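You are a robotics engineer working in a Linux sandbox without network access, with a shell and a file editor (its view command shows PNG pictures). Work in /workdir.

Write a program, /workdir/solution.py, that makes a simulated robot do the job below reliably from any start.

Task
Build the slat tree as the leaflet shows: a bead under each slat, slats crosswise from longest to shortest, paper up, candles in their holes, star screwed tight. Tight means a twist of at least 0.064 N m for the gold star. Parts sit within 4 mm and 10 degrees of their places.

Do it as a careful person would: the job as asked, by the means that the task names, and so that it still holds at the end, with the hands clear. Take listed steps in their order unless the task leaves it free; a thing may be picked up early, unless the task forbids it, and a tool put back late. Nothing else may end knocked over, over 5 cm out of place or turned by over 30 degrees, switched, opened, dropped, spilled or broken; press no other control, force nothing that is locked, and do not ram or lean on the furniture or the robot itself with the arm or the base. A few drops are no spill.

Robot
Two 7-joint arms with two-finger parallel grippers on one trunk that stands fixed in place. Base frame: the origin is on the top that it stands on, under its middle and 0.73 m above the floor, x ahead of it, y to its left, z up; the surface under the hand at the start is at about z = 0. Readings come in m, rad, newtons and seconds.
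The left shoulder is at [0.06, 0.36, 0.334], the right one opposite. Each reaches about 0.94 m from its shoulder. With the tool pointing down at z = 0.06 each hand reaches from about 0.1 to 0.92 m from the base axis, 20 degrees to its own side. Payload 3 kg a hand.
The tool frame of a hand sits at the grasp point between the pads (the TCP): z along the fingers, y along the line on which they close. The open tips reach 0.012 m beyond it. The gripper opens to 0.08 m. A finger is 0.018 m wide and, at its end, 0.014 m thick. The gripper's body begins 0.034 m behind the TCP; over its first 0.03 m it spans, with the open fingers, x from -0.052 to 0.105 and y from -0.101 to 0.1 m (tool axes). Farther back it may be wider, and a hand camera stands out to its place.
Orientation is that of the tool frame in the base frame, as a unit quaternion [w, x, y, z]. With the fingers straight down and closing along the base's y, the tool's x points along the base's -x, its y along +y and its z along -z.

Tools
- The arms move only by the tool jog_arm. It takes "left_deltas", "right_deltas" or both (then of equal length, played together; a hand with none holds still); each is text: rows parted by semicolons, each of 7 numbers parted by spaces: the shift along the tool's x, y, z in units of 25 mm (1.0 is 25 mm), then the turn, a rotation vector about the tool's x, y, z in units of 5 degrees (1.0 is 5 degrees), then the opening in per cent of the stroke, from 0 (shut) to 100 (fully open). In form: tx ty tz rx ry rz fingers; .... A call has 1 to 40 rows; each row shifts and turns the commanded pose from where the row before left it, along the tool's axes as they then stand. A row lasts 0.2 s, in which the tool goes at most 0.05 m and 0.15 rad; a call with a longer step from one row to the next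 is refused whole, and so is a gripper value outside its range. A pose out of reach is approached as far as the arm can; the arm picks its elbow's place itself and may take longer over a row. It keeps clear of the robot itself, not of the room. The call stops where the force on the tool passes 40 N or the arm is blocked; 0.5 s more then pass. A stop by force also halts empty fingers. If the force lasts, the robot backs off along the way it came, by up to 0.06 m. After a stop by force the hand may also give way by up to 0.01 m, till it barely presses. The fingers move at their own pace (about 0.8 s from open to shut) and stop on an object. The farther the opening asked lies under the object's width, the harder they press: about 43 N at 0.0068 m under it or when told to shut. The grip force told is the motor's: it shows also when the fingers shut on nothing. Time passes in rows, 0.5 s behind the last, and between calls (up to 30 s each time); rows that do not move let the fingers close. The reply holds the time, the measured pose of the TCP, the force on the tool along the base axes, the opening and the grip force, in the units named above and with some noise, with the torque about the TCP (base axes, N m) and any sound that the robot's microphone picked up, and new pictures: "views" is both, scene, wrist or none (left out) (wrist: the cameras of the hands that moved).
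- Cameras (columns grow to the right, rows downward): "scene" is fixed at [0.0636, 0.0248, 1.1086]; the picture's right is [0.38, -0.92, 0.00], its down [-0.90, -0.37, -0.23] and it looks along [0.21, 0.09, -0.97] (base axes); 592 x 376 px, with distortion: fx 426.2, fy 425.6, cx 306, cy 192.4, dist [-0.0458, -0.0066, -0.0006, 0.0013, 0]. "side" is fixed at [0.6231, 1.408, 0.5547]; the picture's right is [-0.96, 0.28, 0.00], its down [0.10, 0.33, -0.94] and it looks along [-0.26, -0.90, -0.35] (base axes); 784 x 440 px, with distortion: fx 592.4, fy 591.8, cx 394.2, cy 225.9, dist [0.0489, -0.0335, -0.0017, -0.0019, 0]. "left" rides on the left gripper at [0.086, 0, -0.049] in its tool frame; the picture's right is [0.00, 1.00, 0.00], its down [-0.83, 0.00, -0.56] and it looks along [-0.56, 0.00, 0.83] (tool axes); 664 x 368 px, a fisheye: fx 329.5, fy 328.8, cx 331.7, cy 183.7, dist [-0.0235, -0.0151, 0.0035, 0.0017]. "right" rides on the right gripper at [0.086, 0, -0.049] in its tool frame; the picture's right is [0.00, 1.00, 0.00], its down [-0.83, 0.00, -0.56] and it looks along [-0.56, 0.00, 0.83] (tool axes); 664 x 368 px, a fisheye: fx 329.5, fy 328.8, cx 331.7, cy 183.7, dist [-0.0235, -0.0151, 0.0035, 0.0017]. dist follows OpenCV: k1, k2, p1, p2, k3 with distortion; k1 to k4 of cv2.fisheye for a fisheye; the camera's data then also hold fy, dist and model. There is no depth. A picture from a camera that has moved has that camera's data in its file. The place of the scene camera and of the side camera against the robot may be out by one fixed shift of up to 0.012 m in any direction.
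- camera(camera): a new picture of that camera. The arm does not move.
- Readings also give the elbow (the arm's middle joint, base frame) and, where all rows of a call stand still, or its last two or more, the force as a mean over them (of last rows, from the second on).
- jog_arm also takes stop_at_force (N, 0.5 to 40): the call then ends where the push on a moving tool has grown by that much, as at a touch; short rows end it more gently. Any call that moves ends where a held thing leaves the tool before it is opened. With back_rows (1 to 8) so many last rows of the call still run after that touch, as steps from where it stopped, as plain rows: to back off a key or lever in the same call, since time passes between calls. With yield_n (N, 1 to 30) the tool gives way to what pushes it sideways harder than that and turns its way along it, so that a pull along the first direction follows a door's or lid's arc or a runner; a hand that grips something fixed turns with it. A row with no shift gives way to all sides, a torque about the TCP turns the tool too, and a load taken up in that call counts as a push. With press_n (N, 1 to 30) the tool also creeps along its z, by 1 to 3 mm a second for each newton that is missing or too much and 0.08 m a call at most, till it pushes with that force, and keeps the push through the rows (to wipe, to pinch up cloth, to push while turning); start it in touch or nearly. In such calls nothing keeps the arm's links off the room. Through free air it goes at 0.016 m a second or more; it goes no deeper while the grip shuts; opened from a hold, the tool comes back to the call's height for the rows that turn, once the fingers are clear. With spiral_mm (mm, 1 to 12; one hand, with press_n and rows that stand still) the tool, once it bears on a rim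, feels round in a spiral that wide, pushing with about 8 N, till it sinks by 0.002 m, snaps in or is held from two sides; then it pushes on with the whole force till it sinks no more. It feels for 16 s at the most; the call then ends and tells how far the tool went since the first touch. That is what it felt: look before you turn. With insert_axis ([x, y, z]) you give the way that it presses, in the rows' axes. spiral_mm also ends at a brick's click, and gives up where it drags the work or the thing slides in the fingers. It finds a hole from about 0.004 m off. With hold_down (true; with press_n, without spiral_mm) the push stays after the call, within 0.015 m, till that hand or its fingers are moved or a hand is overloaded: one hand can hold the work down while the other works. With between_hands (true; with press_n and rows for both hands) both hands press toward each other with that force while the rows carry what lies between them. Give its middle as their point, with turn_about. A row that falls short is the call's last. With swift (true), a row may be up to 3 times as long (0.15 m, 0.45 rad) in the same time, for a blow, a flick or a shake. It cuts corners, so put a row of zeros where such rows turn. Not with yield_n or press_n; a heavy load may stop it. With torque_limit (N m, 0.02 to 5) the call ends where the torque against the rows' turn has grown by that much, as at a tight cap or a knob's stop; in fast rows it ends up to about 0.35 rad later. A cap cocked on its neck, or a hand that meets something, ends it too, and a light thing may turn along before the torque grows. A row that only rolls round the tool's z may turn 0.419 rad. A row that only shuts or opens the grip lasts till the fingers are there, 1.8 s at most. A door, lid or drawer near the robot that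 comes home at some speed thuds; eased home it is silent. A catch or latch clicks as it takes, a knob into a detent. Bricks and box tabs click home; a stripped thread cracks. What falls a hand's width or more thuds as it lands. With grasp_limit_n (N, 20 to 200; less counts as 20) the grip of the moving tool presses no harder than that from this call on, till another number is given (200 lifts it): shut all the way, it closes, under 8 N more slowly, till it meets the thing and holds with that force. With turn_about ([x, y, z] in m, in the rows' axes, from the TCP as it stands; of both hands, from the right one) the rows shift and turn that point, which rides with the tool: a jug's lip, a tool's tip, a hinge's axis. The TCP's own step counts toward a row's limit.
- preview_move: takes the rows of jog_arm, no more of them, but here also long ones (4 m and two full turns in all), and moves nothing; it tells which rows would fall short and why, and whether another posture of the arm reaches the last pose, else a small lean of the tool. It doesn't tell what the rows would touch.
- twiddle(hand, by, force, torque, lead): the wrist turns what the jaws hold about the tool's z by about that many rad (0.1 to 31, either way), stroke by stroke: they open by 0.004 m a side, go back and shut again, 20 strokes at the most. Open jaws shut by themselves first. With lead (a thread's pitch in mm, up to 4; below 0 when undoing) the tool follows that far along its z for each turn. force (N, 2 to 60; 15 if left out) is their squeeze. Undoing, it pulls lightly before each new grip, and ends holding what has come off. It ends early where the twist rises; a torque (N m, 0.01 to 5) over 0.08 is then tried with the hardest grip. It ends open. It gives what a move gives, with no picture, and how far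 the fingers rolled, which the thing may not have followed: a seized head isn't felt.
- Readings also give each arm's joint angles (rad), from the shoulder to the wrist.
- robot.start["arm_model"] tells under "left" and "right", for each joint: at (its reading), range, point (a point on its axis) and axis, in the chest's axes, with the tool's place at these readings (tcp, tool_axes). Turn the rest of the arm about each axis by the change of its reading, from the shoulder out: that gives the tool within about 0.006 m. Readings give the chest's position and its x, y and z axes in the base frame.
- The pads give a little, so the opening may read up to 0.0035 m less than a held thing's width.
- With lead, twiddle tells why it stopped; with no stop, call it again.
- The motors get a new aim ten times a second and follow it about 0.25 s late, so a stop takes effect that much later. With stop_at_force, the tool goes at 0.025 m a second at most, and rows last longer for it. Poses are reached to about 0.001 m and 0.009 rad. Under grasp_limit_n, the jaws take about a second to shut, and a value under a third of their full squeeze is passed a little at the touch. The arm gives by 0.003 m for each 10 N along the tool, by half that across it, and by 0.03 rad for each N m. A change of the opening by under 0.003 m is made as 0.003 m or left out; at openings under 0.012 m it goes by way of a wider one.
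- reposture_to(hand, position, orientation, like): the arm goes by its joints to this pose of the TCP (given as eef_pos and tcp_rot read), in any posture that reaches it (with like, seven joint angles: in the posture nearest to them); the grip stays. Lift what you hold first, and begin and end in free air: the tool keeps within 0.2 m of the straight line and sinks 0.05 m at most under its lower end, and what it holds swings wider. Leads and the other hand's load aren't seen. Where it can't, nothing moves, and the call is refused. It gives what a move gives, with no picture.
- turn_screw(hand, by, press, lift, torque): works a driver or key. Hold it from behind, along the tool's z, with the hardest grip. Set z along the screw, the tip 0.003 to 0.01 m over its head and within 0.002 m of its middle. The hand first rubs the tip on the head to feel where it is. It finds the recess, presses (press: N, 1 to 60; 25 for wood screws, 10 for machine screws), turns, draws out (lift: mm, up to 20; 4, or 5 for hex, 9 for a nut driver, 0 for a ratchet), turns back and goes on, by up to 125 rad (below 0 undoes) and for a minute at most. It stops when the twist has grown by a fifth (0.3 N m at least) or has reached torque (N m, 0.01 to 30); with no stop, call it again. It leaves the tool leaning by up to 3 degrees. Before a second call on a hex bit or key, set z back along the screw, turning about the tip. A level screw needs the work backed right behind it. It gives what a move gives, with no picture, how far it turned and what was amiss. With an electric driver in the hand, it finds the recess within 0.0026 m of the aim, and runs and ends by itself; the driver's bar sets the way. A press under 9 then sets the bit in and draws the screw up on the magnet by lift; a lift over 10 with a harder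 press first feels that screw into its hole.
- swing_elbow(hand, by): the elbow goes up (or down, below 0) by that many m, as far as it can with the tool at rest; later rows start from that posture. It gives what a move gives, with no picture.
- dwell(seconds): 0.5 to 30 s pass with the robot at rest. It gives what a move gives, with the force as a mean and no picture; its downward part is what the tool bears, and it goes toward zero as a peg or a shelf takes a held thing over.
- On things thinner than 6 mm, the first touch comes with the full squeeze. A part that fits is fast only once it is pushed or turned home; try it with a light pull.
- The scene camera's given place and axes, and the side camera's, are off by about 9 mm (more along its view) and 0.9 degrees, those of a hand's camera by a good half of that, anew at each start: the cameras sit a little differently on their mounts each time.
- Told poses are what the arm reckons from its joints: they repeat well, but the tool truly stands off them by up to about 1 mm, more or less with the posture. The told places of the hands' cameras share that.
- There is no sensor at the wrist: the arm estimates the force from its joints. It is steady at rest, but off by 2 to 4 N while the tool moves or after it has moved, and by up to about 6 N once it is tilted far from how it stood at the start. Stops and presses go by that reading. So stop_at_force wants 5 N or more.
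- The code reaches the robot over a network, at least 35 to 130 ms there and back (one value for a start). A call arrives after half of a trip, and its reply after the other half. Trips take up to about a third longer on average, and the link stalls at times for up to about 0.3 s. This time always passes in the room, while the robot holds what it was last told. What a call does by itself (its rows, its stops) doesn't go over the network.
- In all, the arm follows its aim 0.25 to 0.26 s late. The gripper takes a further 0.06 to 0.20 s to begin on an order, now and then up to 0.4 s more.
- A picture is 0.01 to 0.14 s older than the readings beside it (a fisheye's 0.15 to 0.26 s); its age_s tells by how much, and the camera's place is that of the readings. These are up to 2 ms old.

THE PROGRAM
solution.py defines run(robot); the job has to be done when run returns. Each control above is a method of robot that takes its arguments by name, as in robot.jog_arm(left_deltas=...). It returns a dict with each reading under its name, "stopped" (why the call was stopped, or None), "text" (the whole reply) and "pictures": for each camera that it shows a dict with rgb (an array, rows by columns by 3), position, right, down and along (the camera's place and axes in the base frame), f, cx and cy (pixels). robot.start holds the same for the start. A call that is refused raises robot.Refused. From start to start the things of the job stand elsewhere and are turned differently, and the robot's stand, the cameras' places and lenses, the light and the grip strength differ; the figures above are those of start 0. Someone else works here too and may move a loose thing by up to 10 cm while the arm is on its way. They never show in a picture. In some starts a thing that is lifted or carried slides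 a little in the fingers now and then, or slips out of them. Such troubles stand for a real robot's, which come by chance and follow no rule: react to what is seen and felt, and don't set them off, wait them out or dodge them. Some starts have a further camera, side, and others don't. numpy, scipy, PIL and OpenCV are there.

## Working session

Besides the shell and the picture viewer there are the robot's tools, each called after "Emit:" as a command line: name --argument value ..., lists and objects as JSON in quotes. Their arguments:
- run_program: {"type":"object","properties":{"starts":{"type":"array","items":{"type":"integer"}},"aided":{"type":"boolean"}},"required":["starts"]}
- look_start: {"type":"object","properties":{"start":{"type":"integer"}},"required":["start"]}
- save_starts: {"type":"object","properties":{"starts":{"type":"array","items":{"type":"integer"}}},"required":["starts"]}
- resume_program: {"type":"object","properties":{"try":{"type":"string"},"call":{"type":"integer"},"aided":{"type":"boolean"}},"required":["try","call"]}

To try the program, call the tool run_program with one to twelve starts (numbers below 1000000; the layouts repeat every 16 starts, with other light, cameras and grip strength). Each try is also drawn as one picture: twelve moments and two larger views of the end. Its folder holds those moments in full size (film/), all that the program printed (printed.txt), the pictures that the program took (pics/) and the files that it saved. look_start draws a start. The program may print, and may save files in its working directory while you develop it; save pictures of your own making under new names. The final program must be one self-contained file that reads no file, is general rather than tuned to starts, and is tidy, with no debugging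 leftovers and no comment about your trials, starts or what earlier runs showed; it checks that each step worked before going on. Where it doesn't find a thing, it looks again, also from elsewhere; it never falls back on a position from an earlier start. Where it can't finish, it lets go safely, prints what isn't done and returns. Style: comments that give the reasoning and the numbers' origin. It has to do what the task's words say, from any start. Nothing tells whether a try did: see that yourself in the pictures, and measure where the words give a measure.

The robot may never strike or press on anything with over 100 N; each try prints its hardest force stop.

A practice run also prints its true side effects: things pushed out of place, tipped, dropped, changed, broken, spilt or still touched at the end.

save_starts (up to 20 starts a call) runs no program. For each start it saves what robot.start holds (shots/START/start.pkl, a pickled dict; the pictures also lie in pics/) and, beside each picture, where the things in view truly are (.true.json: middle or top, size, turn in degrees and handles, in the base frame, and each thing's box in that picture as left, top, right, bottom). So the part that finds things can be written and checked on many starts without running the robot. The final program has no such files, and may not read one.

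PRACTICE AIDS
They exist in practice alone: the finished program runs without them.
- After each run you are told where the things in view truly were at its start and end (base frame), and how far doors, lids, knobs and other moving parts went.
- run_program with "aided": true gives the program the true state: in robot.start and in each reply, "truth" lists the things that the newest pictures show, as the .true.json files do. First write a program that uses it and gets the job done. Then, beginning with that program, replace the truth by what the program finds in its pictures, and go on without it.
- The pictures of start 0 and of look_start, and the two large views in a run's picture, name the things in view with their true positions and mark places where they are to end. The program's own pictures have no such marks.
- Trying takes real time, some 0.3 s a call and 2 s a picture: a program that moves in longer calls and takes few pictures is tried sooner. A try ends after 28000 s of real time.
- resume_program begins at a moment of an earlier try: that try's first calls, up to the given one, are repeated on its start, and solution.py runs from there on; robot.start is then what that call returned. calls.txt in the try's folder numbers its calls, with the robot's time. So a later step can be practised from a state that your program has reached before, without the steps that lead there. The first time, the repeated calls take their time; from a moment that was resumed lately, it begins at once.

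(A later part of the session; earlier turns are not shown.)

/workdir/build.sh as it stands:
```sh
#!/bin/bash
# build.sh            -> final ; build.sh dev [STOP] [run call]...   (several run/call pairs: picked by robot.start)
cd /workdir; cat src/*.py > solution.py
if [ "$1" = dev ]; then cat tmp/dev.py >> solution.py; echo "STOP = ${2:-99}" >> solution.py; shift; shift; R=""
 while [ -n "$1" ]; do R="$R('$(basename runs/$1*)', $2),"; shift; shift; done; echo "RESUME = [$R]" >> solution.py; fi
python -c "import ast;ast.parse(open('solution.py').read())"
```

```bash
cd /workdir && cat src/70_fetch.py
```

```text
# ---------------------------------------------------------------------------------------------
# Getting a thing into the hand that can put it in its place
# ---------------------------------------------------------------------------------------------

# Where a thing is to go, from how far above it comes, and what gives way to it there.
Errand = collections.namedtuple("Errand", "seat rise yielding", defaults=[()])
Way = collections.namedtuple("Way", "cost hand grasp pick")


class Fetcher:
    def __init__(self, scene):
        self.scene = scene

    def picks(self, hand, thing, grasps, solid):
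        """Ways to take a thing where it lies: from above, or else along the fingers or from only just above.

        If it leans, the hand may stay up to 16 degrees nearer to level than it does; the pads then square it.
        """
        for width, group in itertools.groupby(grasps, key=lambda grasp: grasp.width):
            options, tried = [], set()
            for grasp in group:
                tool = thing.pose @ grasp.tool
                slope = np.degrees(np.arcsin(np.clip(tool[2, 1], -1, 1)))
                options.append((grasp, tool, grasp.cost))
                for cant in np.clip(slope, -16, 16) * np.array([0.5, 1]) if 6 < abs(slope) < 25 else ():
                    options.append((grasp, tool @ shift(z=0.007) @ turn("x", cant) @ shift(z=-0.007), grasp.cost + abs(cant) / 4))
            group, tools, costs = (list(column) for column in zip(*options))
            tools, costs = np.array(tools), np.array(costs)
            closing = tools[:, :3, 1]
            upward = unit(UP - closing * closing[:, 2:])
            rises = np.r_[0.06 * upward, -0.06 * tools[:, :3, 2], 0.025 * upward]
            for pick in hand.reaches(np.r_[tools, tools, tools], np.r_[costs, costs + 4, costs + 8], fingers(width + SPARE), rises, solid):
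                if pick.index not in tried:
                    tried.add(pick.index)
                    yield Way(pick.cost, hand, group[pick.index % len(group)], pick)

    def put(self, hand, thing, grasp, errand):
        tools = errand.seat @ thing.twins @ grasp.tool
        return next(hand.reaches(tools, np.zeros(len(tools)), fingers(grasp.width + SPARE), errand.rise * UP,
                                 self.scene.obstacles([thing, *errand.yielding])), None)

    def best_way(self, thing, errand=None, solid=None):
        """The best way to take the thing. One that doesn't serve for the errand means a second grip, and costs more."""
        solid = self.scene.obstacles([thing]) if solid is None else solid
        grasps, ways = list(thing.grasps()), []
        for hand in self.scene.hands if errand else ():
            tried = []
            for way in self.picks(hand, thing, [grasp for grasp in grasps if thing.serves(grasp.tool)], solid):
                if not any(np.allclose(twin, way.grasp.tool) for twin in tried):
                    tried += list(thing.twins @ way.grasp.tool)
                    put = self.put(hand, thing, way.grasp, errand)
                    if put:
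                        ways.append(way._replace(cost=way.cost + put.cost))
                    if put or len(tried) > 20 * len(thing.twins):
                        break
        for hand in self.scene.hands if all(way.cost > 12 for way in ways) else ():
            usual = min((grasp for grasp in grasps if thing.serves(grasp.tool)), key=lambda grasp: grasp.cost)
            for way in itertools.islice(self.picks(hand, thing, grasps, solid), 1):
                ways.append(way._replace(cost=way.cost + (18 if errand and not self.put(hand.other, thing, usual, errand) else 10)))
        return min(ways, key=lambda way: way.cost, default=None)

    def close_in(self, hand, thing, grasp, pick, tool):
        """Down to `tool` the way the pick was planned, and shut. A stop within 3 mm of it is the board under the tips."""
        high = pose(pick.high[:3, 3] - pick.tool[:3, 3]) @ tool
        hand.move(high)
        hand.move(tool, stop_at_force=10)
        if apart(hand.pose, tool)[0] > 0.003 or not hand.take(thing, grasp):
            hand.move(high)
            raise hand.failed(pick.posture, f"the fingers missed the {thing.name}")
        return high

    def seize(self, thing, errand=None):
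        """Grips a thing; tells the hand, and the pose it came from. Plans anew if the close look shows the thing elsewhere."""
        for _ in range(6):
            way = self.best_way(thing, errand)
            if way is None:
                self.unblock(thing)
                continue
            hand, planned = way.hand, thing.pose
            hand.other.park()
            hand.set_fingers(way.grasp.width + SPARE)
            if not hand.travel(way.pick.posture):
                continue
            self.scene.find_again(thing, [hand.look()])
            thing.pose = min(thing.pose @ thing.twins, key=lambda twin: apart(twin, planned)[1])
            distance, degrees = apart(planned, thing.pose)
            if distance < 0.004 and degrees < 8:
                return hand, self.close_in(hand, thing, way.grasp, way.pick, thing.pose @ inv(planned) @ way.pick.tool)
        raise Trouble(f"the {thing.name} can't be taken")

    def pick_up(self, thing, errand=None):
        hand, high = self.seize(thing, errand)
        hand.lift(high)
        return hand

    def unblock(self, thing):
        """Lays aside a neighbour that keeps the fingers from the thing; failing that, slides the thing out."""
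        scene = self.scene
        neighbours = scene.spare([*scene.beads, *scene.slats, scene.star])
        for other in sorted(neighbours, key=lambda other: solid_gaps(thing.pose[None], thing.solid, other.body(), far=0.1)[0])[:4]:
            if other is not thing and self.best_way(thing, solid=scene.obstacles([thing, other])) and self.best_way(other):
                return self.lay_aside(self.pick_up(other))
        self.drag(thing)

    def slides(self, thing):
        """Level shifts, the shortest first, that bring the thing clear of its neighbours to where it can be taken."""
        scene, start = self.scene, thing.pose
        solid = scene.obstacles([thing])
        for length, yaw in itertools.product((0.04, 0.07, 0.1, 0.14, 0.19), range(0, 360, 20)):
            slide = carry(turn("z", yaw), (length, 0, 0))
            line = np.array([pose(share * slide) @ start for share in np.linspace(0, 1, 9)])
            gaps = [solid_gaps(line, thing.solid, others, far=0.004) for others in (solid + scene.stands(), scene.ground())]
            if all(gap.min() > gap[0] - 0.001 for gap in gaps):
                thing.pose = line[-1]
                way = self.best_way(thing, solid=grown(solid, 0.005))
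                thing.pose = start
                if way:
                    yield slide

    def drag(self, thing):
        """Shut fingers need less room than open ones, and the pads hold better on the thing than it does on the board."""
        scene, solid = self.scene, self.scene.obstacles([thing])
        touches = list(itertools.product(thing.backs, range(0, 360, 15), (0, 15, -15, -25, 30, 45)))
        tools = np.array([pinch(carry(thing.pose, point) + depth * UP, yaw, lean, 0, -0.009 * np.sign(lean))
                          for (point, depth), yaw, lean in touches]).reshape(-1, 4, 4)
        costs = np.array([abs(lean) / 15 + 40 * norm(point[:2]) for (point, _), _, lean in touches])
        presses = [(hand, press) for hand in scene.hands
                   for press in itertools.islice(hand.reaches(tools, costs, fingers(0), 0.05 * UP, solid), 120)]
        presses = {(hand, press.index): press for hand, press in sorted(presses, key=lambda way: -way[1].cost)}  # the best of each
        for slide in self.slides(thing) if presses else ():
            for (hand, _), press in sorted(presses.items(), key=lambda item: item[1].cost):
                if all(next(hand.reaches(tool[None], [0], fingers(0), slide, solid), None) for tool in (press.tool, press.high)):
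                    return self.slide(hand, thing, press, slide)
        raise Trouble(f"the {thing.name} is out of both hands' reach")

    def slide(self, hand, thing, press, slide):
        planned = thing.place
        hand.other.park()
        hand.set_fingers(0.0)
        hand.go(press.posture)
        self.scene.find_again(thing, [hand.look()])
        if norm(thing.place - planned) < 0.005:
            hand.move(shift(z=-0.004) @ press.tool, stop_at_force=6)
            pressed = shift(z=-0.002) @ hand.pose  # about 7 N, by the arm's give
            hand.move(pressed, pose(slide) @ pressed, step=0.008)
            thing.pose = pose(slide) @ thing.pose
            hand.move(shift(z=0.052) @ hand.pose)
            self.scene.find_again(thing, [hand.look()])

    def spot(self, hand, rests):
        """A way to lay what the hand holds on a free patch of the board, where the tree will leave room for a hand.

        If the hand can't lean enough to lay it flat, it is set on an edge, from which it tips flat.
        """
        scene, thing, grasp = self.scene, hand.load, inv(hand.grip)
        points = np.concatenate([outline.points for outline in thing.outlines])
        solid, tools, costs = scene.obstacles() + scene.coming(thing), [], []
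        places = np.array(list(itertools.product(np.arange(-0.31, 0.1, 0.03), np.arange(-0.39, 0.4, 0.03), [0])))
        for rest, yaw in itertools.product(rests, range(0, 360, 45)):
            lying = turn("z", yaw) @ min(rest @ thing.twins, key=lambda T: (T @ grasp)[2, 2])
            ends = places[:, None] + carry(lying, points)
            inside = (ends[..., 0].min(axis=1) > -0.335) & (np.abs(ends[..., 1]).max(axis=1) < 0.43)
            spots = np.array([scene.leaflet.pose @ pose(place) for place in places[inside]])
            room = solid_gaps(spots @ lying, thing.solid, solid + scene.stands(), far=0.06)
            for tip in (0, 15, -15, 30, -30):
                tool = lying @ grasp @ turn("y", tip)
                rise = 0.001 - carry(tool @ hand.grip, points)[:, 2].min()
                drop = rise + (tool @ hand.grip - lying)[2, 3]
                if drop < 0.012 and (tip == 0 or tool[2, 2] < (lying @ grasp)[2, 2]):
                    tools.append(spots[room > 0.015] @ shift(z=rise) @ tool)
                    costs.append(0.25 / room[room > 0.015] + 3 * np.abs(tools[-1][:, 1, 3]) + 600 * drop)
        return next(hand.reaches(np.concatenate(tools), np.concatenate(costs), fingers(hand.width + SPARE), 0.05 * UP, solid), None)

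    def lay_aside(self, hand, spot=None):
        spot = spot or self.spot(hand, hand.load.rests[:hand.load.steady])
        if spot is None:
            raise Trouble(f"there is no room to lay the {hand.load.name} down")
        hand.other.park()
        hand.go(spot.posture)
        hand.move(spot.tool, stop_at_force=6)
        hand.release()
        hand.move(spot.high)

    def meeting(self, giver):
        """Postures in which the giver offers the thing, high over the board, and the other hand can take it."""
        scene, thing, taker = self.scene, giver.load, giver.other
        offers = list(itertools.product((0.36, 0.43, 0.3), (0, 0.1, -0.1), (0, 25, -25), (45, 30, 60, 90)))
        tools = np.array([shift(x, y, 0.38) @ downward(90 * taker.side + yaw, -lean) for x, y, yaw, lean in offers])
        costs = [abs(lean - 45) / 30 + 3 * abs(y) for _, y, _, lean in offers]
        grasps = [grasp for grasp in thing.grasps() if thing.serves(grasp.tool)]
        best, tried = None, set()
        for offer in giver.reaches(tools, costs, giver.front(), np.zeros(3), scene.obstacles()):
            if offer.index in tried or best and offer.cost > best[0] - 2:
                continue
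            tried.add(offer.index)
            takes = offer.tool @ giver.grip @ np.array([grasp.tool for grasp in grasps])
            solid = scene.obstacles() + moved(offer.tool, PALM + fingers(giver.width + SPARE))
            take = next(taker.reaches(takes, [grasp.cost for grasp in grasps], fingers(grasps[0].width + SPARE),
                                      -0.07 * takes[:, :3, 2], solid, offer.posture), None)
            if take and (best is None or offer.cost + take.cost < best[0]):
                best = (offer.cost + take.cost, offer, take, grasps[take.index])
        return best

    def hand_over(self, giver, offer, take, grasp):
        scene, thing, taker = self.scene, giver.load, giver.other
        taker.park()
        giver.go(offer.posture)
        taker.set_fingers(grasp.width + SPARE)
        taker.go(take.posture)
        if not scene.find_held(giver, [giver.look(), taker.look()]):
            self.lay_aside(giver)
            raise Trouble(f"the {thing.name} has shifted in the fingers")
        scene.confirm(thing, [taker.look()], leeway(1.5, 1.5, 0.5, 0.5), reach=5)  # the two arms differ by 1 to 2 mm
        self.close_in(taker, thing, grasp, take, thing.pose @ grasp.tool)
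        giver.release()
        giver.move(giver.pose @ shift(z=-0.08))
        giver.park()
        return taker

    def fetch(self, things, errand):
        """Brings one of the things over the errand's seat; returns the hand that holds it."""
        scene = self.scene
        spare = scene.spare(things)
        if not spare:
            raise Trouble(f"no {things[0].name} is to be seen")
        thing = spare[0]
        for hand in scene.hands:
            if hand.load and hand.load is not thing:
                self.lay_aside(hand)
        for _ in range(3):
            hand = scene.holder(thing) or self.pick_up(thing, errand)
            grasp = Grasp(0, inv(hand.grip), hand.width)
            put = thing.serves(grasp.tool) and self.put(hand, thing, grasp, errand)
            if put:
                hand.other.park()
                hand.go(put.posture)
                return hand
            upright = [rest for rest in thing.rests[:thing.steady] if rest[2, 2] > 0.9]
            spot = upright and self.spot(hand, upright)
            meeting = not spot and self.meeting(hand)
            if meeting:
                self.hand_over(hand, *meeting[1:])
            else:
                self.lay_aside(hand, spot)
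        raise Trouble(f"the {thing.name} can't be brought to its place")
```

```bash
cd /workdir && cat src/80_job.py; cat tmp/dev.py
```

```text
# ---------------------------------------------------------------------------------------------
# The job
# ---------------------------------------------------------------------------------------------

STROKE = (-70, 110)  # the wrist's roll at both ends of a half turn; its range of 164 degrees leaves a quarter turn before it


class Job(Fetcher):
    def __init__(self, scene):
        super().__init__(scene)
        self.tight, self.troubles = False, 0
        self.pressed = set()  # the holes whose candle was seen to be all the way in
        self.home = None  # how the foot was turned at first

    def open_holes(self):
        return [hole for hole in self.scene.holes() if hole not in self.pressed or hole not in self.scene.lit]

    def askew(self):
        """Degrees by which the tree has been turned anticlockwise since the start, if they matter. Half a turn doesn't show."""
        turned = wrap(heading(self.scene.foot.pose) - self.home, 180) if self.home is not None else 0
        return turned if abs(turned) > 7 else 0

    def undone(self):
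        scene, parts, empty = self.scene, 12 - len(self.scene.stack), len(self.open_holes())
        return [text for text, left in ((f"{parts} beads and slats aren't on the rod", parts),
                                        (f"{empty} candles aren't in their holes", empty),
                                        ("the star isn't screwed tight", not (self.tight and scene.star_is_on())),
                                        ("the tree isn't turned as it stood", self.askew())) if left]

    def step(self):
        """The next thing in the leaflet's order."""
        scene = self.scene
        if self.home is None:
            self.home = heading(scene.foot.pose)
        if len(scene.stack) < 12:
            self.make_room()
            self.thread()
        elif self.open_holes():
            self.add_candle()
        elif self.askew() and self.tight == scene.star_is_on():
            self.swivel(self.askew())
        else:
            self.add_star()

    def watch(self, hand, target):
        """A picture from the other hand, across this hand's line of sight, along which one camera judges depth poorly."""
        watcher, sight = hand.other, heading(hand.pose)
        around = moved(hand.pose, grown(SWEEP, 0.005))
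        for yaw in sorted((sight + 90, sight - 90), key=lambda yaw: abs(wrap(yaw + 90 * watcher.side))):
            view = watcher.look_at(target, 0.26, yaw, -30, around)
            if view:
                return [view]
        return []

    def sight(self, hand, watched=False):
        """Measures the held thing and the tree in the same pictures, so that the arms' own errors drop out."""
        scene, thing, views = self.scene, hand.load, [hand.look()]
        if not scene.find_held(hand, views):
            self.lay_aside(hand)
            raise Trouble(f"the {thing.name} has shifted in the fingers")
        scene.fit_tree(views)
        for view in self.watch(hand, carry(scene.foot.pose, (0, 0, Foot.stud))) if watched else ():
            view.camera = Camera(view.camera.correction.copy(), view.camera.tint)
            scene.fit_tree([*views, view], [([thing], pinched(hand.pose))], [(view.camera, leeway(2, 2, 0.2, 0.2))])
            hand.grip = inv(hand.pose) @ thing.pose
        return views

    # ----- turning the tree on its loose foot -----

    def hover(self):
        """Brings the better hand over the rod, above the star's top, with the fingers wide enough to pass round the star."""
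        ways = [(hand, hand.over(self.scene.foot.place + 0.195 * UP, 0.1)) for hand in self.scene.hands if not hand.load]
        hand, over = min(ways, key=lambda way: way[1].cost if way[1] else np.inf)
        if over is None:
            raise Trouble("no hand gets over the tree")
        hand.other.park()
        hand.set_fingers(0.066)
        hand.go(over.posture)
        return hand

    def grip_top(self, hand, thing):
        """The star or the top slat, by the handle that needs the smaller turn of the wrist."""
        upright = pose(thing.place) @ turn("z", heading(thing.pose))
        grasp = min(thing.handles, key=lambda grasp: apart(upright @ grasp.tool, hand.pose)[1])
        tool = upright @ grasp.tool
        hand.move(pose(hand.pose[:3, 3], tool[:3, :3]), tool)
        if not hand.take(thing, grasp):
            raise Trouble(f"the fingers missed the {thing.name}")

    def swivel(self, by):
        """Clockwise, by the top slat on the square rod; or by the star, just off the board so that it can't work loose."""
        scene, hand = self.scene, self.hover()
        handle, lift = (scene.star, 0.004) if scene.star_is_on() else (scene.slats[-1], 0)
        hand.spin(-by / 2 - hand.roll, scene.foot.place)
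        scene.fit_tree([hand.look()])
        try:
            self.grip_top(hand, handle)
            hand.move(shift(z=lift) @ hand.pose)
            hand.spin(by, scene.foot.place, rate=4)
            scene.turn_tree(by)
            hand.move(shift(z=-lift) @ hand.pose)
        finally:
            hand.let_go(0.06)
        scene.fit_tree([hand.look()])

    def present(self, slat, socket):
        """Turns the tree if a column or the other arm makes the hole hard to get at. An easy candle costs about 5."""
        scene, candles = self.scene, self.scene.spare(self.scene.candles)

        def effort(by):
            scene.turn_tree(by)
            way = self.best_way(candles[0], self.candle_errand(slat, socket))
            scene.turn_tree(-by)
            return (way.cost if way else 100) + (2 + abs(by) / 45 if by else 0)

        if candles and not scene.holder(candles[0]) and effort(0) > 11:
            by = min((0, 30, -30, 60, -60, 90, -90), key=effort)
            if by:
                self.swivel(by)

    # ----- beads and slats -----

    def make_room(self):
        """Before a slat goes on: lays aside what the slats would bar the hands from, by the time its turn comes."""
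        scene, level = self.scene, len(self.scene.stack)
        if level % 2 == 0 or any(hand.load for hand in scene.hands):
            return
        for thing in scene.spare([*scene.beads, *scene.slats[level // 2 + 1:], scene.star]):
            if norm(thing.place - scene.foot.place) < 0.25:
                tree = scene.coming(thing)
                lifted = np.array([shift(z=z) @ thing.pose for z in np.arange(0, 0.08, 0.01)])
                if solid_gaps(lifted, thing.solid, tree).min() < 0 or not self.best_way(thing, solid=scene.obstacles([thing]) + tree):
                    self.lay_aside(self.pick_up(thing))

    def thread(self):
        """The rod's top meets the palm, so a part is let go some 3 cm down the rod, and slides the rest."""
        scene, level = self.scene, len(self.scene.stack)
        above = shift(z=max(BOARD + 0.18 - scene.seat(level)[2, 3], 0.003))
        hand = self.fetch(scene.next_parts(), Errand(above @ scene.seat(level), 0.05))
        part, aside = hand.load, hand.roomiest([shift(y=0.045), shift(y=-0.045)])  # a held slat would hide the rod
        for attempt in range(3):
            hand.move(hand.pose @ aside)
            self.sight(hand, watched=attempt + self.troubles > 0)
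            goal = above @ part.nearest(scene.seat(level)) @ inv(hand.grip)
            high = shift(z=0.05) @ goal
            hand.move(high)
            hand.move(goal, step=0.003, stop_at_force=6)
            if scene.on_rod(part, Foot.shoulder + 0.004):  # its underside is past the rod's end, even if it rubs
                break
            hand.move(high)
        else:
            raise hand.failed(hand.q, f"the {part.name} doesn't go onto the rod")
        hand.release()
        hand.move(high, high @ aside)
        part.pose = part.nearest(scene.seat(level))
        view = hand.look()
        scene.fit_tree([view])
        part.pose = part.nearest(scene.seat(level))
        if scene.confirm(part, [view], SEATED):
            scene.take_stock()
        if len(scene.stack) == level:
            part.pose = None
            raise Trouble(f"the {part.name} didn't slide down to its place")

    # ----- candles -----

    def candle_errand(self, slat, socket):
        return Errand(shift(z=-slat.give) @ slat.pose @ pose(socket), slat.give + 0.028, [slat])

    def sight_candle(self, hand):
        """One camera judges the candle's distance to 2 mm, its place in the rack told it to 0.7; that holds unless it has slid."""
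        scene, candle, taken = self.scene, hand.load, hand.grip
        views = self.sight(hand)
        distance, degrees = apart(taken, hand.grip)
        if distance < 0.004 and degrees < 10 and not self.troubles:
            candle.pose = hand.pose @ taken
            fit([([candle], leeway((0.3, 1.5), 0.7, 0.3, 0.3, turn("z", heading(hand.pose))))], views, scene.known())
            hand.grip = inv(hand.pose) @ candle.pose

    def press_candle(self, hand, slat, socket, seated):
        """Pushes past the tool pose `seated`, and comes back to it. Tells how high the candle stands, by the slat's tilt.

        At 9 mm it has missed the hole. If it is only part way in, twisting helps it down.
        """
        scene, level, deep = self.scene, slat.pose, shift(z=-slat.give) @ seated
        pivot = pose(carry(deep @ hand.grip, (0, 0, 0)))
        for yaws in ((), (5, -5) * 3, (5, -5) * 3):
            twists = [pivot @ turn("z", yaw) @ inv(pivot) @ deep for yaw in yaws]
            if hand.move(deep, deep, *twists, deep, seated, step=0.002, stop_at_force=12):
                hand.move(seated)
            seeds = [level @ turn("y", np.sign(socket[0]) * tilt) for tilt in (0, 2.5, 5, 7.5)]
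            found = scene.choose(slat, seeds, [hand.look()], leeway(1, 0.5, (1, 2), 1, level), least=0.5)
            high = hand.load.place[2] - carry(slat.pose, socket)[2] if found else 0.009
            slat.pose = level
            if not 0.0025 < high < 0.007:
                break
        return high

    def insert_candle(self, hand, slat, socket):
        """A hole takes the candle from 1.4 mm off. After a miss the aim is changed along the line of sight."""
        for off in (0, 0.0018, -0.0018, 0.0036, -0.0036):
            self.sight_candle(hand)
            bottom = carry(slat.pose, socket) + carry(turn("z", heading(hand.pose)), (off, 0, 0))
            seated = pose(bottom) @ turn("z", heading(hand.load.pose)) @ inv(hand.grip)
            hand.move(shift(z=0.014) @ seated)
            high = self.press_candle(hand, slat, socket, seated)
            if high < 0.007:
                return high
            hand.move(shift(z=0.028) @ seated, step=0.005)
        raise hand.failed(hand.q, "the candle doesn't go into its hole")

    def add_candle(self):
        scene = self.scene
        slat, socket = hole = self.open_holes()[0]
        self.pressed.discard(hole)
        if hole in scene.lit:
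            hand, _ = self.seize(scene.lit[hole], self.candle_errand(slat, socket))
            high = self.press_candle(hand, slat, socket, shift(z=carry(slat.pose, socket)[2] - hand.load.place[2]) @ hand.pose)
        else:
            self.present(slat, socket)
            hand = self.fetch(scene.candles, self.candle_errand(slat, socket))
            high = self.insert_candle(hand, slat, socket)
        candle = scene.lit[hole] = hand.load
        hand.let_go(0.03)
        views = [hand.look()]
        scene.fit_tree(views)
        candle.pose = shift(z=high) @ candle.pose
        seen = scene.confirm(candle, views, leeway(0.3, 3, 1, 1))
        if candle.place[2] < carry(slat.pose, socket)[2] + 0.0028:
            self.pressed.add(hole)
        if not seen or hole not in self.pressed:
            raise Trouble("the candle doesn't sit in its hole")

    # ----- the star -----

    def star_height(self):
        return (inv(self.scene.foot.pose) @ self.scene.star.pose)[2, 3]

    def tree_hangs(self, hand):
        """A light pull on the star: if the thread has caught, the tree comes up with it."""
        scene, parts = self.scene, self.scene.tree()
        scene.fit_tree([hand.look()])
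        before, low = scene.foot.place[2], hand.pose
        hand.move(shift(z=0.007) @ low, step=0.004)
        lifted = hand.pose[2, 3] - low[2, 3]
        for part in parts:
            part.pose = shift(z=lifted / 2) @ part.pose
        fit([(parts, leeway(0.3, 5, 0.1, 0.3))], [hand.look()], scene.known(), reach=10)
        hangs = scene.foot.place[2] - before > lifted / 2
        hand.move(low if hangs else shift(z=0.012) @ low, step=0.004)
        scene.arrange()
        return hangs

    def set_star_on(self):
        """The bore takes the stud from 1 mm off. If the pictures' aim keeps missing, it is tried all round that."""
        scene, star = self.scene, self.scene.star
        hand = self.fetch([star], Errand(scene.foot.pose @ shift(z=Foot.stud + 0.002), 0.03))
        for attempt in range(8):
            off = carry(turn("z", 120 * attempt + 60 * (attempt > 4)), (0.001 * (attempt > 1), 0, 0))

            def aim(height):
                return pose(carry(scene.foot.pose, (0, 0, Foot.stud + height)) + off) @ turn("z", heading(star.pose)) @ inv(hand.grip)

            hand.spin(STROKE[0] - hand.roll, star.place)
            hand.move(aim(0.012))
            self.sight(hand, watched=True)
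            hand.other.park()
            hand.move(aim(0.008), aim(0.003), step=0.005)
            hand.move(aim(-0.005), step=0.001, stop_at_force=5)
            hand.spin(STROKE[1] - hand.roll, star.place, rate=6, press_n=5)
            if self.tree_hangs(hand):
                return hand
        hand.move(aim(0.03))
        raise hand.failed(hand.q, "the star's thread doesn't catch")

    def find_star(self, views):
        """The star and the tree under it, in the same pictures."""
        scene, star = self.scene, self.scene.star
        star.pose = pose(carry(scene.foot.pose, (0, 0, self.star_height()))) @ turn("z", heading(star.pose))
        scene.fit_tree(views, [([star], leeway(0.3, 2, 0.5, 5))])
        if match([star], views, scene.known()).share < star.sure - 0.1:
            raise Trouble("the star isn't on the stud")

    def turn_home(self, hand):
        """One stroke in slow steps; tells whether the star has come to its seat, which is a hard stop.

        Pressed with 18 N the loose foot holds about 0.4 N m, so the wrist stops at 0.2: three times what
        "tight" asks for, and twice the wander of the torque's reading. A real stop comes again after a new grip.
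        """
        star, gently = self.scene.star, dict(press_n=18, torque_limit=0.2)
        while hand.roll < STROKE[1] - 5:
            if hand.spin(min(25, STROKE[1] - hand.roll), star.place, rate=2, **gently):
                hand.release()
                self.grip_top(hand, star)
                if hand.spin(10, star.place, rate=1, **gently):
                    return True
        return False

    def add_star(self):
        """Half turns, since the plate is the same after one; the pitch is 1 mm, and the last 2.5 mm go slowly."""
        scene, star = self.scene, self.scene.star
        self.tight = False
        hand = self.hover() if scene.star_is_on() else self.set_star_on()
        try:
            for _ in range(24):
                hand.release(spare=0.056)  # wide enough to pass round the star's points
                views = [hand.look()]
                hand.spin(STROKE[0] - hand.roll, star.place)
                self.find_star([*views, hand.look()])
                if self.tight:
                    return
                self.grip_top(hand, star)
                if self.star_height() > Star.seat + 0.0025:
                    hand.spin(STROKE[1] - hand.roll, star.place, press_n=6)
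                else:
                    self.tight = self.turn_home(hand)
            raise Trouble("the star doesn't come to its seat")
        finally:
            hand.let_go(0.05)


def run(robot):
    scene = Scene(robot)
    job, unsure = Job(scene), True
    while (unsure or job.undone()) and job.troubles < 6:
        try:
            if unsure:
                scene.survey()
                unsure = False
            else:
                job.step()
                job.troubles, unsure = 0, not job.undone()  # the finished tree gets a last look from all sides
        except (Trouble, robot.Refused) as trouble:
            print(f"Looking again: {trouble}")
            job.troubles, unsure = job.troubles + 1, True
    for hand in scene.hands:
        with contextlib.suppress(Trouble, robot.Refused):
            if hand.load:
                job.lay_aside(hand)
            hand.park()
    print("Not done: " + "; ".join(job.undone()) if job.undone() else "The tree is built.")


# ===== dev wrapper =====
import pickle, time, traceback, os
np.set_printoptions(precision=1, suppress=True, linewidth=220)
D = dict(n=0, pend=[], t0=time.time(), truth=None, ck={})
def log(*a): print(*a, file=open('log.txt', 'a'))
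def dump_state(sc, job=None):
    E = [sc.leaflet] + sc.everything; ix = lambda t: next(i for i, e in enumerate(E) if e is t)
    return dict(poses=[None if t.pose is None else t.pose.copy() for t in E], stack=[ix(t) for t in sc.stack], lit=[(ix(s), x, ix(c)) for (s, x), c in sc.lit.items()],
                cal=sc.calibrated, readings={k: v for k, v in sc.readings.items() if k not in ('pictures', 'text')},
                hands=[(h.opening, ix(h.load) if h.load else None, h.grip, h.width, h.camera.correction.copy(), h.camera.tint.copy()) for h in sc.hands],
                job={k: v for k, v in vars(job).items() if k not in ('scene', 'pressed')} if job else {})
def load_state(sc, st):
    E = [sc.leaflet] + sc.everything
    for t, p in zip(E, st['poses']): t.pose = None if p is None else p.copy()
    sc.stack = [E[i] for i in st['stack']]; sc.lit = {(E[s], x): E[c] for s, x, c in st['lit']}; sc.calibrated = st['cal']; sc.readings = st['readings']
    for h, (o, l, g, w, c, t) in zip(sc.hands, st['hands']):
        h.opening, h.load, h.grip, h.width = o, None if l is None else E[l], g, w; h.camera.correction[:] = c; h.camera.tint[:] = t
def flush():
    for rec, view in D['pend']:
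        rec.update(after=dump_state(D['sc']), correction=view.camera.correction.copy(), blockers=view.blockers)
        pickle.dump(rec, open('v%04d.pkl' % rec['n'], 'wb'))
    D['pend'] = []
class Proxy:
    def __init__(s, r): s.r = r; s.start = r.start; s.Refused = r.Refused
    def __getattr__(s, m):
        def f(**k):
            flush(); D['n'] += 1
            try: r = getattr(s.r, m)(**k)
            except s.r.Refused as e: log('   #%d %s REFUSED %s' % (D['n'], m, str(e)[:150])); raise
            if m == 'camera': D['truth'] = r.get('truth'); log('   #%d camera %s' % (D['n'], k['camera']))
            elif m not in ('dwell', 'preview_move'):
                h = k.get('hand') or ('left' if 'left_deltas' in k else 'right')
                log('   #%d %s %s t=%.0f' % (D['n'], m[:4], h[0], r['clock']), np.array(r[h + '_eef_pos']) * 1000, 'F', np.array(r[h + '_force']), 'Tz %.2f' % r[h + '_wrist_torque'][2], 'gap %.1f' % (r[h + '_finger_gap'] * 1000),
                    *['%s=%s' % (a[:5], b) for a, b in k.items() if a in ('stop_at_force', 'press_n', 'torque_limit')], ('STOP ' + r['stopped'][:110]) if r['stopped'] else '', r.get('heard') or '')
            return r
        return f
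def err(t):
    if not D['truth'] or t.pose is None: return ''
    key = t.name.split()[-1]; c = carry(t.pose, (0, 0, .0245 if key == 'candle' else 0))
    L = [x for x in D['truth'] if key in x['name'] and (key != 'slat' or abs(x['size'][0] - t.length) < .005)]
    if not L: return ''
    x = min(L, key=lambda x: norm(c - x['centre']))
    return 'ERR %s tilt %.0f/%s' % ((c - x['centre']) * 1000, angle(t.pose[:3, 2], UP), x['tilt']) + (' yaw %.1f' % wrap(heading(t.pose) - x['yaw'], 180) if key == 'slat' else '')
def wrapm(cls, name, after=None, before=None):
    g = getattr(cls, name)
    def f(s, *a, **k):
        if before: before(s, *a, **k)
        t = time.time(); r = g(s, *a, **k)
        if after: after(s, r, time.time() - t, *a, **k)
        return r
    setattr(cls, name, f)
_match = match
def match(*a, **k):
    r = _match(*a, **k); D['m'] = D.get('m', []) + [r]; return r
def shares(): m, D['m'] = D.get('m', []), []; return ' '.join('%.2f/%.2f' % x for x in m[:8]) + ('..%d' % len(m) if len(m) > 8 else '')
def told(s, r, dt, thing, *a, **k): log('     fit', thing.name, r, shares(), '' if thing.pose is None else '%s h%.1f' % (thing.place * 1000, heading(thing.pose)), err(thing))
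wrapm(Scene, 'choose', told, lambda *a, **k: shares()); wrapm(Scene, 'confirm', told, lambda *a, **k: shares())
def viewed(h, view, dt, p):
    q = {k: v for k, v in p.items() if k != 'rgb'}
    D['pend'].append((dict(n=D['n'], hand=h.name, pic=q, png=cv2.imencode('.png', p['rgb'][:, :, ::-1])[1], before=dump_state(h.scene), truth=D['truth']), view))
wrapm(Hand, 'view', viewed)
wrapm(Fetcher, 'best_way', lambda s, r, dt, thing, *a, **k: log('     way', thing.name, '%.1fs' % dt, r and '%s cost %.1f grasp %.1f lean %.0f yaw %.0f' % (r.hand.name, r.cost, r.grasp.cost, angle(-r.pick.tool[:3, 2], UP), heading(r.pick.tool @ turn('z', 180)))))
wrapm(Job, 'swivel', before=lambda s, by: log('  == swivel', by))
for _n in ('lay_aside', 'hand_over', 'unblock'): wrapm(Fetcher, _n, before=lambda s, *a, _n=_n, **k: log('  ==', _n))
wrapm(Scene, 'survey', lambda s, r, dt: log('  surveyed %.0fs missing' % dt, [t.name for t in s.missing()], len(s.stack), len(s.lit)))
def stepped(job):
    D['ck'][D['n']] = dump_state(job.scene, job); pickle.dump(D['ck'], open('ck.pkl', 'wb'))
    log('STEP', len(job.scene.stack), len(job.scene.lit), 'call', D['n'], 't=%.0f' % job.scene.readings['clock'], 'real %.0f cpu %.0f' % (time.time() - D['t0'], time.process_time()))
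    if len(job.scene.stack) + len(job.scene.lit) >= STOP: raise SystemExit
wrapm(Job, 'step', before=stepped)
def treed(s, r, dt, views, *a, **k):
    h = next((h for h in s.hands if h.load), None); x = ''
    if h: x = 'held-rod(tool) %s grip %s' % (h.pose[:3, :3].T @ ((h.load.place - carry(s.foot.pose, (0, 0, .2))) * [1000, 1000, 0]), (inv(h.pose) @ h.load.pose)[:3, 3] * 1000)
    if s.star_is_on(): x += ' star %s' % ((inv(s.foot.pose) @ s.star.pose)[:3, 3] * 1000) + ' h%.0f' % heading(s.star.pose)
    log('     tree', len(views), shares(), s.foot.place * 1000, 'h%.1f tilt %.2f' % (heading(s.foot.pose), angle(s.foot.pose[:3, 2], UP)), x)
wrapm(Scene, 'fit_tree', treed, lambda *a, **k: shares())
wrapm(Hand, 'move', lambda h, r, dt, *g, **k: g and log('       off', (h.pose[:3, 3] - g[-1][:3, 3]) * 1000, '%.1f' % apart(h.pose, g[-1])[1], 'roll %.0f' % h.roll))
def camlog(s, *a, **k): log('     cams', *[np.r_[h.camera.correction[:3, 3] * 1000, np.degrees(rotvec(h.camera.correction)) * 10] for h in s.hands], s.foot.place * 1000)
wrapm(Scene, 'calibrate_closely', camlog, camlog)
wrapm(Job, 'press_candle', lambda s, r, dt, *a: log('     pressed %.1f' % (r * 1000)))
_ji = Job.__init__
def _jinit(s, sc):
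    _ji(s, sc)
    if RESUME:
        s.pressed = set(sc.lit); s.home = D['job'].get('home'); s.home = heading(s.home) if np.ndim(s.home) else s.home; s.tight = D['job'].get('tight', False)
Job.__init__ = _jinit
_ti = Trouble.__init__
Trouble.__init__ = lambda s, m: (log('  TROUBLE', m), _ti(s, m))[1]
_si = Scene.__init__
def _sinit(s, robot):
    _si(s, robot); D['sc'] = s
    if RESUME:
        def miss(r):
            if 'left_eef_pos' in robot.start: return abs(pickle.load(open('/workdir/runs/%s/ck.pkl' % r[0], 'rb'))[r[1]]['readings']['clock'] - robot.start['clock'])
            try: return norm(np.array(pickle.load(open('/workdir/runs/%s/v%04d.pkl' % r, 'rb'))['pic']['position']) - list(robot.start['pictures'].values())[0]['position'])
            except OSError: return 9
        r = min(RESUME, key=miss); log('RESUME', r, miss(r))
        st = pickle.load(open('/workdir/runs/%s/ck.pkl' % r[0], 'rb'))[r[1]]; load_state(s, st); D['n'] = r[1]; D['job'] = st['job']
        def skip(*a): del s.survey
        s.survey = skip
Scene.__init__ = _sinit
_run = run
def run(robot):
    if 'arm_model' not in robot.start: robot.start.update({k: v for k, v in pickle.load(open('/workdir/shots/0/start.pkl', 'rb')).items() if k != 'pictures'})
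    try: _run(Proxy(robot))
    except SystemExit: pass
    except Exception: log(traceback.format_exc()); print('CRASH', traceback.format_exc()[-600:])
    flush(); log('END real %.0f cpu %.0f calls %d' % (time.time() - D['t0'], time.process_time(), D['n']))
```

```bash
cd /workdir && ls runs | tail -20 && tail -8 runs/037_start16/calls.txt | cut -c1-200 && head -3 runs/037_start16/calls.txt | cut -c1-200 && grep -n "STEP\|TROUBLE\|END" runs/037_start16/log.txt && cat tmp/lg.sh
```

```text
028_start51
029_start0
030_start136
030_start153
030_start170
030_start187
030_start204
030_start221
030_start238
030_start255
030_start51
031_start136
032_start16
032_start19
032_start24
032_start29
033_start16
034_start0
036_start0
037_start16
465 847.0 s camera
466 854.9 s reposture_to
467 856.2 s reposture_to
468 857.3 s dwell
469 857.4 s camera
470 861.0 s reposture_to
471 862.1 s dwell
472 862.2 s camera
1 1.6 s jog_arm
2 3.3 s jog_arm
3 4.5 s jog_arm
2:STEP 12 0 call 299 t=544 real 0 cpu 0
50:STEP 12 1 call 329 t=586 real 124 cpu 3
85:STEP 12 2 call 352 t=626 real 207 cpu 6
118:STEP 12 3 call 373 t=673 real 307 cpu 17
153:STEP 12 4 call 396 t=713 real 400 cpu 21
199:STEP 12 5 call 424 t=758 real 532 cpu 24
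227:  TROUBLE the right hand fell short: out of reach
254:STEP 12 6 call 472 t=862 real 685 cpu 43
255:END real 685 cpu 43 calls 472
#!/bin/bash
# lg.sh run from to : compact log between call numbers
awk -v a=$2 -v b=$3 '/^   #/{n=substr($1,2)+0} n>=a && n<=b' /workdir/runs/$1/log.txt | grep -v -e "  off" -e " camera " | sed -E 's/ +/ /g; s/\[ /[/g; s/ \]/]/g; s/ t=[0-9]+//; s/held-rod\(tool\) \[[^]]*\] //; s/ Tz -?[0-9.]+//' | cut -c1-${4:-150}
```

```bash
cd /workdir && tmp/lg.sh 037 436 473 170 | head -90
```

```text
awk: fatal: cannot open file `/workdir/runs/037/log.txt' for reading: No such file or directory
```

```bash
cd /workdir && tmp/lg.sh 037_start16 424 473 170 | head -90; cat tmp/v.py | head -80
```

```text
 tree 1 0.90/0.28 [359.3 228.4 9.7] h-0.1 tilt 0.03 
 fit candle True 0.96/0.64 [357.5 156.4 115.5] h88.8 ERR [0.6 0.1 -0.] tilt 1/0
STEP 12 5 call 424 real 532 cpu 24
 way candle 0.9s right cost 5.1 grasp 0.0 lean 22 yaw 165
 way candle 0.9s right cost 5.1 grasp 0.0 lean 22 yaw 165
 #425 repo r [438.5 -57.4 420.2] F [-1.3 1.1 0.3] gap 23.8 
 #426 repo r [406.1 -141.5 105.1] F [-0.1 2.6 1.8] gap 23.8 
 fit candle True 0.91/0.77 [409.4 -140.3 9.7] h90.8 ERR [50.8 -267. -53.] tilt 6/0
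 #429 jog_ r [406.8 -140.9 105.] F [-2.6 1. 1.1] gap 23.8 
 #430 jog_ r [406.8 -141. 44.6] F [-1.1 1.9 0.1] gap 23.8 stop_=10 
 #431 jog_ r [406.8 -141.1 44.4] F [-0.8 1.6 0.] gap 9.4 
 #432 jog_ r [406.1 -140.5 106.] F [-1.2 0.6 -1.] gap 9.2 
 #433 repo r [399.1 -13.6 420.4] F [-0.8 -0.1 0.7] gap 9.1 
 #434 repo r [361.1 302.2 180.9] F [-0.8 -1.5 3.6] gap 9.1 
 fit candle True 0.80/0.70 [361.6 299.7 145.1] h-166.1 ERR [0.8 -31.5 83.6] tilt 3/0
 tree 1 0.86/0.19 [359.8 230.4 10.3] h-0.2 tilt 0.05 grip [10.9 0.7 34.4]
 #437 jog_ r [359.1 303.6 166.4] F [-1.4 -0.8 2.] gap 9.1 
 #438 jog_ r [360.9 303.3 153.8] F [-1. -1. 0.6] gap 9.1 stop_=12 
 fit 170 mm slat True 0.93/0.20 [360. 229.5 120.8] h88.5 ERR [2. 0.5 1.8] tilt 1/0 yaw 0.5
 pressed 0.0
 #441 jog_ r [360.9 303.2 153.6] F [-0.8 -1.3 0.6] gap 24.1 
 #442 jog_ r [360.9 303.2 153.6] F [-0.9 -1.2 0.6] gap 24.1 
 TROUBLE the right hand fell short: out of reach
 #443 repo r [270.2 76.2 419.2] F [0.2 1.3 0.8] gap 24.1 
 #444 repo r [399.9 -330.2 540.] F [-0.1 1.1 0.] gap 24.1 
 #445 repo l [283.7 619.9 400.9] F [-0.9 1.1 -0.1] gap 23.8 
 #446 repo l [349.2 429.3 342.4] F [-1.5 -0.6 -0.7] gap 23.8 
 #449 repo l [312.5 336.4 329.5] F [-0.8 -0.3 0.] gap 23.8 
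 #452 repo l [417.9 397.2 329.9] F [0.1 -1.1 0.3] gap 23.8 
 #455 repo l [326.9 437.8 343.] F [0. -1.3 0.2] gap 23.8 
 #458 repo l [-81.5 823.6 419.5] F [-0.8 -1.9 0.6] gap 23.8 
 #459 repo l [-239.3 740.9 419.9] F [0.5 -1.9 0.5] gap 23.8 
 #460 repo r [350. 29.3 342.5] F [-0.7 1. 1.] gap 24.1 
 #463 repo r [313. 122.2 329.5] F [0.5 0.5 1.9] gap 24.1 
 #466 repo r [424.4 121.7 361.4] F [0.8 -1.1 1.2] gap 24.1 
 #467 repo r [364.5 42.1 341.2] F [1.4 0.6 -0.3] gap 24.1 
 #470 repo r [327.8 21.3 342.8] F [1.2 -1.4 0.8] gap 24.1 
 tree 8 0.84/1.11 [358.5 229.2 9.7] h-0.2 tilt 0.06 
 fit rack True 0.74/5.05 [405. -34.7 9.] h90.1 
 fit star True 0.84/4.20 [513.2 -123.7 19.9] h-20.7 
 surveyed 73s missing [] 12 6
STEP 12 6 call 472 real 685 cpu 43
END real 685 cpu 43 calls 472
import glob,pickle,json,time,sys
exec(''.join(open(f).read() for f in sorted(glob.glob('/workdir/src/*.py'))))
np.set_printoptions(precision=2,suppress=True,linewidth=200)
class FakeRobot:
    class Refused(Exception): pass
    def __init__(s,layout=0): s.start=pickle.load(open('/workdir/shots/%d/start.pkl'%layout,'rb'))
_p=FakeRobot().start
MOUNT=inv(pose(_p['left_eef_pos'],Rotation.from_quat(np.roll(_p['left_tcp_rot'],-1)).as_matrix()))@pose(_p['pictures']['left']['position'],Rotation.from_matrix(np.array([_p['pictures']['left'][k] for k in('right','down','along')]).T).as_matrix())
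def loadview(sc,f,gap=.08):
    d=pickle.load(open(f,'rb')); (k,p),=d['pictures'].items(); h=sc.hands[k=='right']
    C=pose(p['position'],Rotation.from_matrix(np.array([p['right'],p['down'],p['along']]).T).as_matrix())
    T=C@inv(MOUNT); r={}
    for hh,TT,q in ((h,T,h.arm.postures(T[None])[0][0,0]),(h.other,h.other.arm.tools(h.other.rest[None])[0],h.other.rest)):
        r.update({hh.name+'_eef_pos':TT[:3,3],hh.name+'_tcp_rot':np.roll(Rotation.from_matrix(TT[:3,:3]).as_quat(),1),hh.name+'_finger_gap':gap,hh.name+'_joint angles':q})
    sc.readings=r; v=h.view(p); v.rgb=p['rgb']; v.d=d; v.name=f.split('/')[-1][:-4]; v.hand=h; return v
def draw(view,things,others=(),z=2,crop=None):
    im=cv2.resize(view.rgb[:,:,::-1],None,fx=z,fy=z,interpolation=cv2.INTER_CUBIC); P=[]
    for t in things:
        m=marks(t,view,others); o=edges(m,view,4); ok=np.abs(o)<1.2+.0005*norm(m.slopes,axis=1); P+=list(m.pixels)
        for p,g in zip(m.pixels,ok): cv2.circle(im,tuple(((p+.5)*z*16-8).astype(int)),16,(255,255,0) if g else (255,0,255),-1,cv2.LINE_AA,4)
    if crop:
        c=(np.min(P,0)+np.max(P,0))/2*z if P else np.array([300,200])*z; im=cv2.getRectSubPix(im,crop,tuple(map(float,c)))
    cv2.putText(im,view.name,(5,15),0,.5,(0,255,255)); return im
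def sheet(ims,cols,out='/workdir/tmp/a.png'):
    while len(ims)%cols: ims.append(0*ims[0])
    cv2.imwrite(out,np.vstack([np.hstack(ims[i:i+cols]) for i in range(0,len(ims),cols)]))
def truth(layout):
    seen={}
    for f in glob.glob(f'/workdir/shots/{layout}/pics/*.true.json'):
        for t in json.load(open(f))['things']: seen[(t['name'],tuple(t.get('centre',t.get('top',[]))))]=t
    return list(seen.values())
NAMES={'longest':0,'extra long':1,'long':2,'medium':3,'short':4,'shortest':5}
def truethings(layout):
    B,S,C=[],[],[]
    for t in truth(layout):
        c=np.array(t['centre']); n=t['name']
        if 'bead' in n: x=Bead(pose(c)); B.append(x)
        elif 'slat' in n: x=Slat(t['size'][0],pose(c)@turn('z',t['yaw'])); S.append(x)
        elif 'candle' in n: x=Candle(pose(c-[0,0,.0245])); C.append(x)
        x.true=t
    return B,sorted(S,key=lambda s:-s.length),sorted(C,key=lambda s:-s.place[1])
def survey(s):
    sc=Scene(FakeRobot(s%16)); return sc,{n:loadview(sc,f'/workdir/runs/026_start{s}/{n}.pkl') for n in 'L0 R0 L1 L2 L3 L4 R1 R2 R3 R4'.split()}
def cams(sc): return ' '.join(str(np.r_[h.camera.correction[:3,3]*1000,np.degrees(rotvec(h.camera.correction))]) for h in sc.hands)
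def residuals(t,views,others,reach=4):
    R=[]
    for v in views:
        m=marks(t,v,others); o=edges(m,v,reach); P=carry(inv(t.pose),m.points); n=unit(m.slopes)@t.pose[:3,:3]
        R.append(np.c_[P*1000,n,o,o/norm(m.slopes,axis=1)*1000,m.weights.sum(1)>1])
    return np.concatenate(R)
def rep(name,R,**sel):
    print(name,*['| %s n%d f%.2f %.2fpx %.2fmm sd%.2f'%(k,m.sum(),np.isfinite(R[m,6]).mean(),np.nanmedian(R[m,6]),np.nanmedian(R[m,7]),1.48*np.nanmedian(np.abs(R[m,6]-np.nanmedian(R[m,6])))) for k,m in sel.items() if m.sum()>3])
def close(f,gap=.044):
    sc=Scene(FakeRobot(0)); w=pickle.load(open('/workdir/tmp/W.pkl','rb'))[0]
    for h,c in zip(sc.hands,w['cal']): h.camera.correction[:]=c
    v=loadview(sc,f'/workdir/runs/{f[:3]}_start0/{f[4:]}.pkl',gap); T=[]
    for n,p in v.d.get('things',[]):
        T.append(Slat(int(n.split()[0])/1000,p) if 'slat' in n else dict(bead=Bead,foot=Foot,rack=Rack,candle=Candle,star=Star)[n](p))
    return v,T
def rect(v,T,xs,ys,z,res=.0001):
    x,y=np.meshgrid(np.arange(*xs,res),np.arange(*ys,res)); return np.uint8(np.clip(v.read(v.project(carry(T,np.dstack([x,y,0*x+z]))))*150,0,255))[:,:,::-1].copy()
def tune(build,x0,cases,rounds=6,reach=4):
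    """cases: (thing, leeway, views, others). joint GN on dims (mm) + poses"""
    x=np.array(x0,float); base=[c[0].pose.copy() for c in cases]
    for it in range(rounds):
        rows=[];miss=[];n=len(x)+6*len(cases); prior=np.zeros(n); pr=np.zeros(n); pr[:len(x)]=1/1.5**2; prior[:len(x)]=x-x0
        for i,(t,lw,views,oth) in enumerate(cases):
            sl=slice(len(x)+6*i,len(x)+6*i+6); pr[sl]=1/np.diag(lw)**2; prior[sl]=np.r_[t.place-base[i][:3,3],rotvec(t.pose@inv(base[i]))]
            for v in views:
                t.outlines=build(*x/1000); m=marks(t,v,oth); o=edges(m,v,reach if it>1 else 2*reach); g=np.isfinite(o)
                if g.sum()<3: continue
                J=np.zeros((len(o),n)); J[:,sl]=np.c_[m.slopes,np.cross(m.points-t.place,m.slopes)]
                for k in range(len(x)):
                    y=x.copy(); y[k]+=.02; t.outlines=build(*y/1000); m2=marks(t,v,oth)
                    if not len(m2.pixels): continue
                    j=norm(m.pixels[:,None]-m2.pixels,axis=2).argmin(1); d=((m2.pixels[j]-m.pixels)*m.normals).sum(1); J[:,k]=np.where(norm(m2.pixels[j]-m.pixels,axis=1)<.4,d/.02,0)
                rows.append(J[g]); miss.append(o[g])
        J=np.concatenate(rows); r=np.concatenate(miss); step=np.zeros(n)
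        for s in (4,2,1,1):
            Wt=J.T/(1+((r-J@step)/s)**2)**2; H=Wt@J+np.diag(pr); step=np.linalg.solve(H,Wt@r-pr*prior)
```

```bash
cd /workdir && ./build.sh dev 99 037_start16 472
```

```text
(no output)
```

Emit:
resume_program --try "037_start16" --call 472 --aided true

```text
start 16: the program ran to its end; ended at 1417 s after 190 calls; force stops 1, the hardest at 53 N; side effects: st star is still touched; picture: runs/038_start16/film.png
truly, at the start (base frame, m): red spacer bead middle [0.317, 0.059, 0.017], turned -56.0 degrees; longest tree slat middle [0.374, 0.5, 0.015], turned -90.0 degrees; red spacer bead middle [0.173, 0.044, 0.012], turned 54.0 degrees; extra long tree slat middle [0.173, 0.491, 0.013], turned 82.0 degrees; red spacer bead middle [0.389, 0.136, 0.017], turned 84.0 degrees; long tree slat middle [0.439, 0.49, 0.015], turned -90.0 degrees; red spacer bead middle [0.175, 0.149, 0.013], turned -88.0 degrees; medium tree slat middle [0.322, 0.551, 0.015], turned -97.0 degrees; red spacer bead middle [0.25, -0.069, 0.017], turned -70.0 degrees; short tree slat middle [0.265, -0.199, 0.015], turned 127.0 degrees; red spacer bead middle [0.48, 0.111, 0.017], turned -25.0 degrees; shortest tree slat middle [0.53, 0.531, 0.015], turned 132.0 degrees; wooden peg candle middle [0.404, 0.07, 0.034], turned -90.0 degrees; wooden peg candle middle [0.404, 0.028, 0.034], turned -90.0 degrees; wooden peg candle middle [0.404, -0.014, 0.034], turned -90.0 degrees; wooden peg candle middle [0.404, -0.056, 0.034], turned -90.0 degrees
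truly, at the end (base frame, m): red spacer bead middle [0.331, 0.045, 0.107], turned -92.0 degrees; longest tree slat middle [0.331, 0.045, 0.067], turned -103.0 degrees; red spacer bead middle [0.331, 0.044, 0.161], turned 45.0 degrees; extra long tree slat middle [0.331, 0.045, 0.094], turned -13.0 degrees; long tree slat middle [0.331, 0.045, 0.121], turned -103.0 degrees; red spacer bead middle [0.332, 0.044, 0.134], turned -149.0 degrees; medium tree slat middle [0.331, 0.044, 0.147], turned 167.0 degrees; red spacer bead middle [0.331, 0.044, 0.188], turned -31.0 degrees; short tree slat middle [0.331, 0.043, 0.174], turned -103.0 degrees; red spacer bead middle [0.331, 0.045, 0.08], turned -37.0 degrees; shortest tree slat middle [0.332, 0.043, 0.201], turned 167.0 degrees; wooden peg candle middle [0.307, -0.054, 0.086], turned -68.0 degrees; wooden peg candle middle [0.245, 0.065, 0.118], turned 28.0 degrees; wooden peg candle middle [0.415, 0.024, 0.114], turned 124.0 degrees; wooden peg candle middle [0.315, -0.026, 0.141], turned 117.0 degrees; wooden peg candle middle [0.348, 0.114, 0.144], turned 7.0 degrees
Looking again: the right hand fell short: out of reach
Looking again: the tree's foot isn't to be seen
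Looking again: the tree's foot isn't to be seen
Looking again: the tree's foot isn't to be seen
Looking again: the tree's foot isn't to be seen
Looking again: the tree's foot isn't to be seen
Not done: the star isn't screwed tight
```

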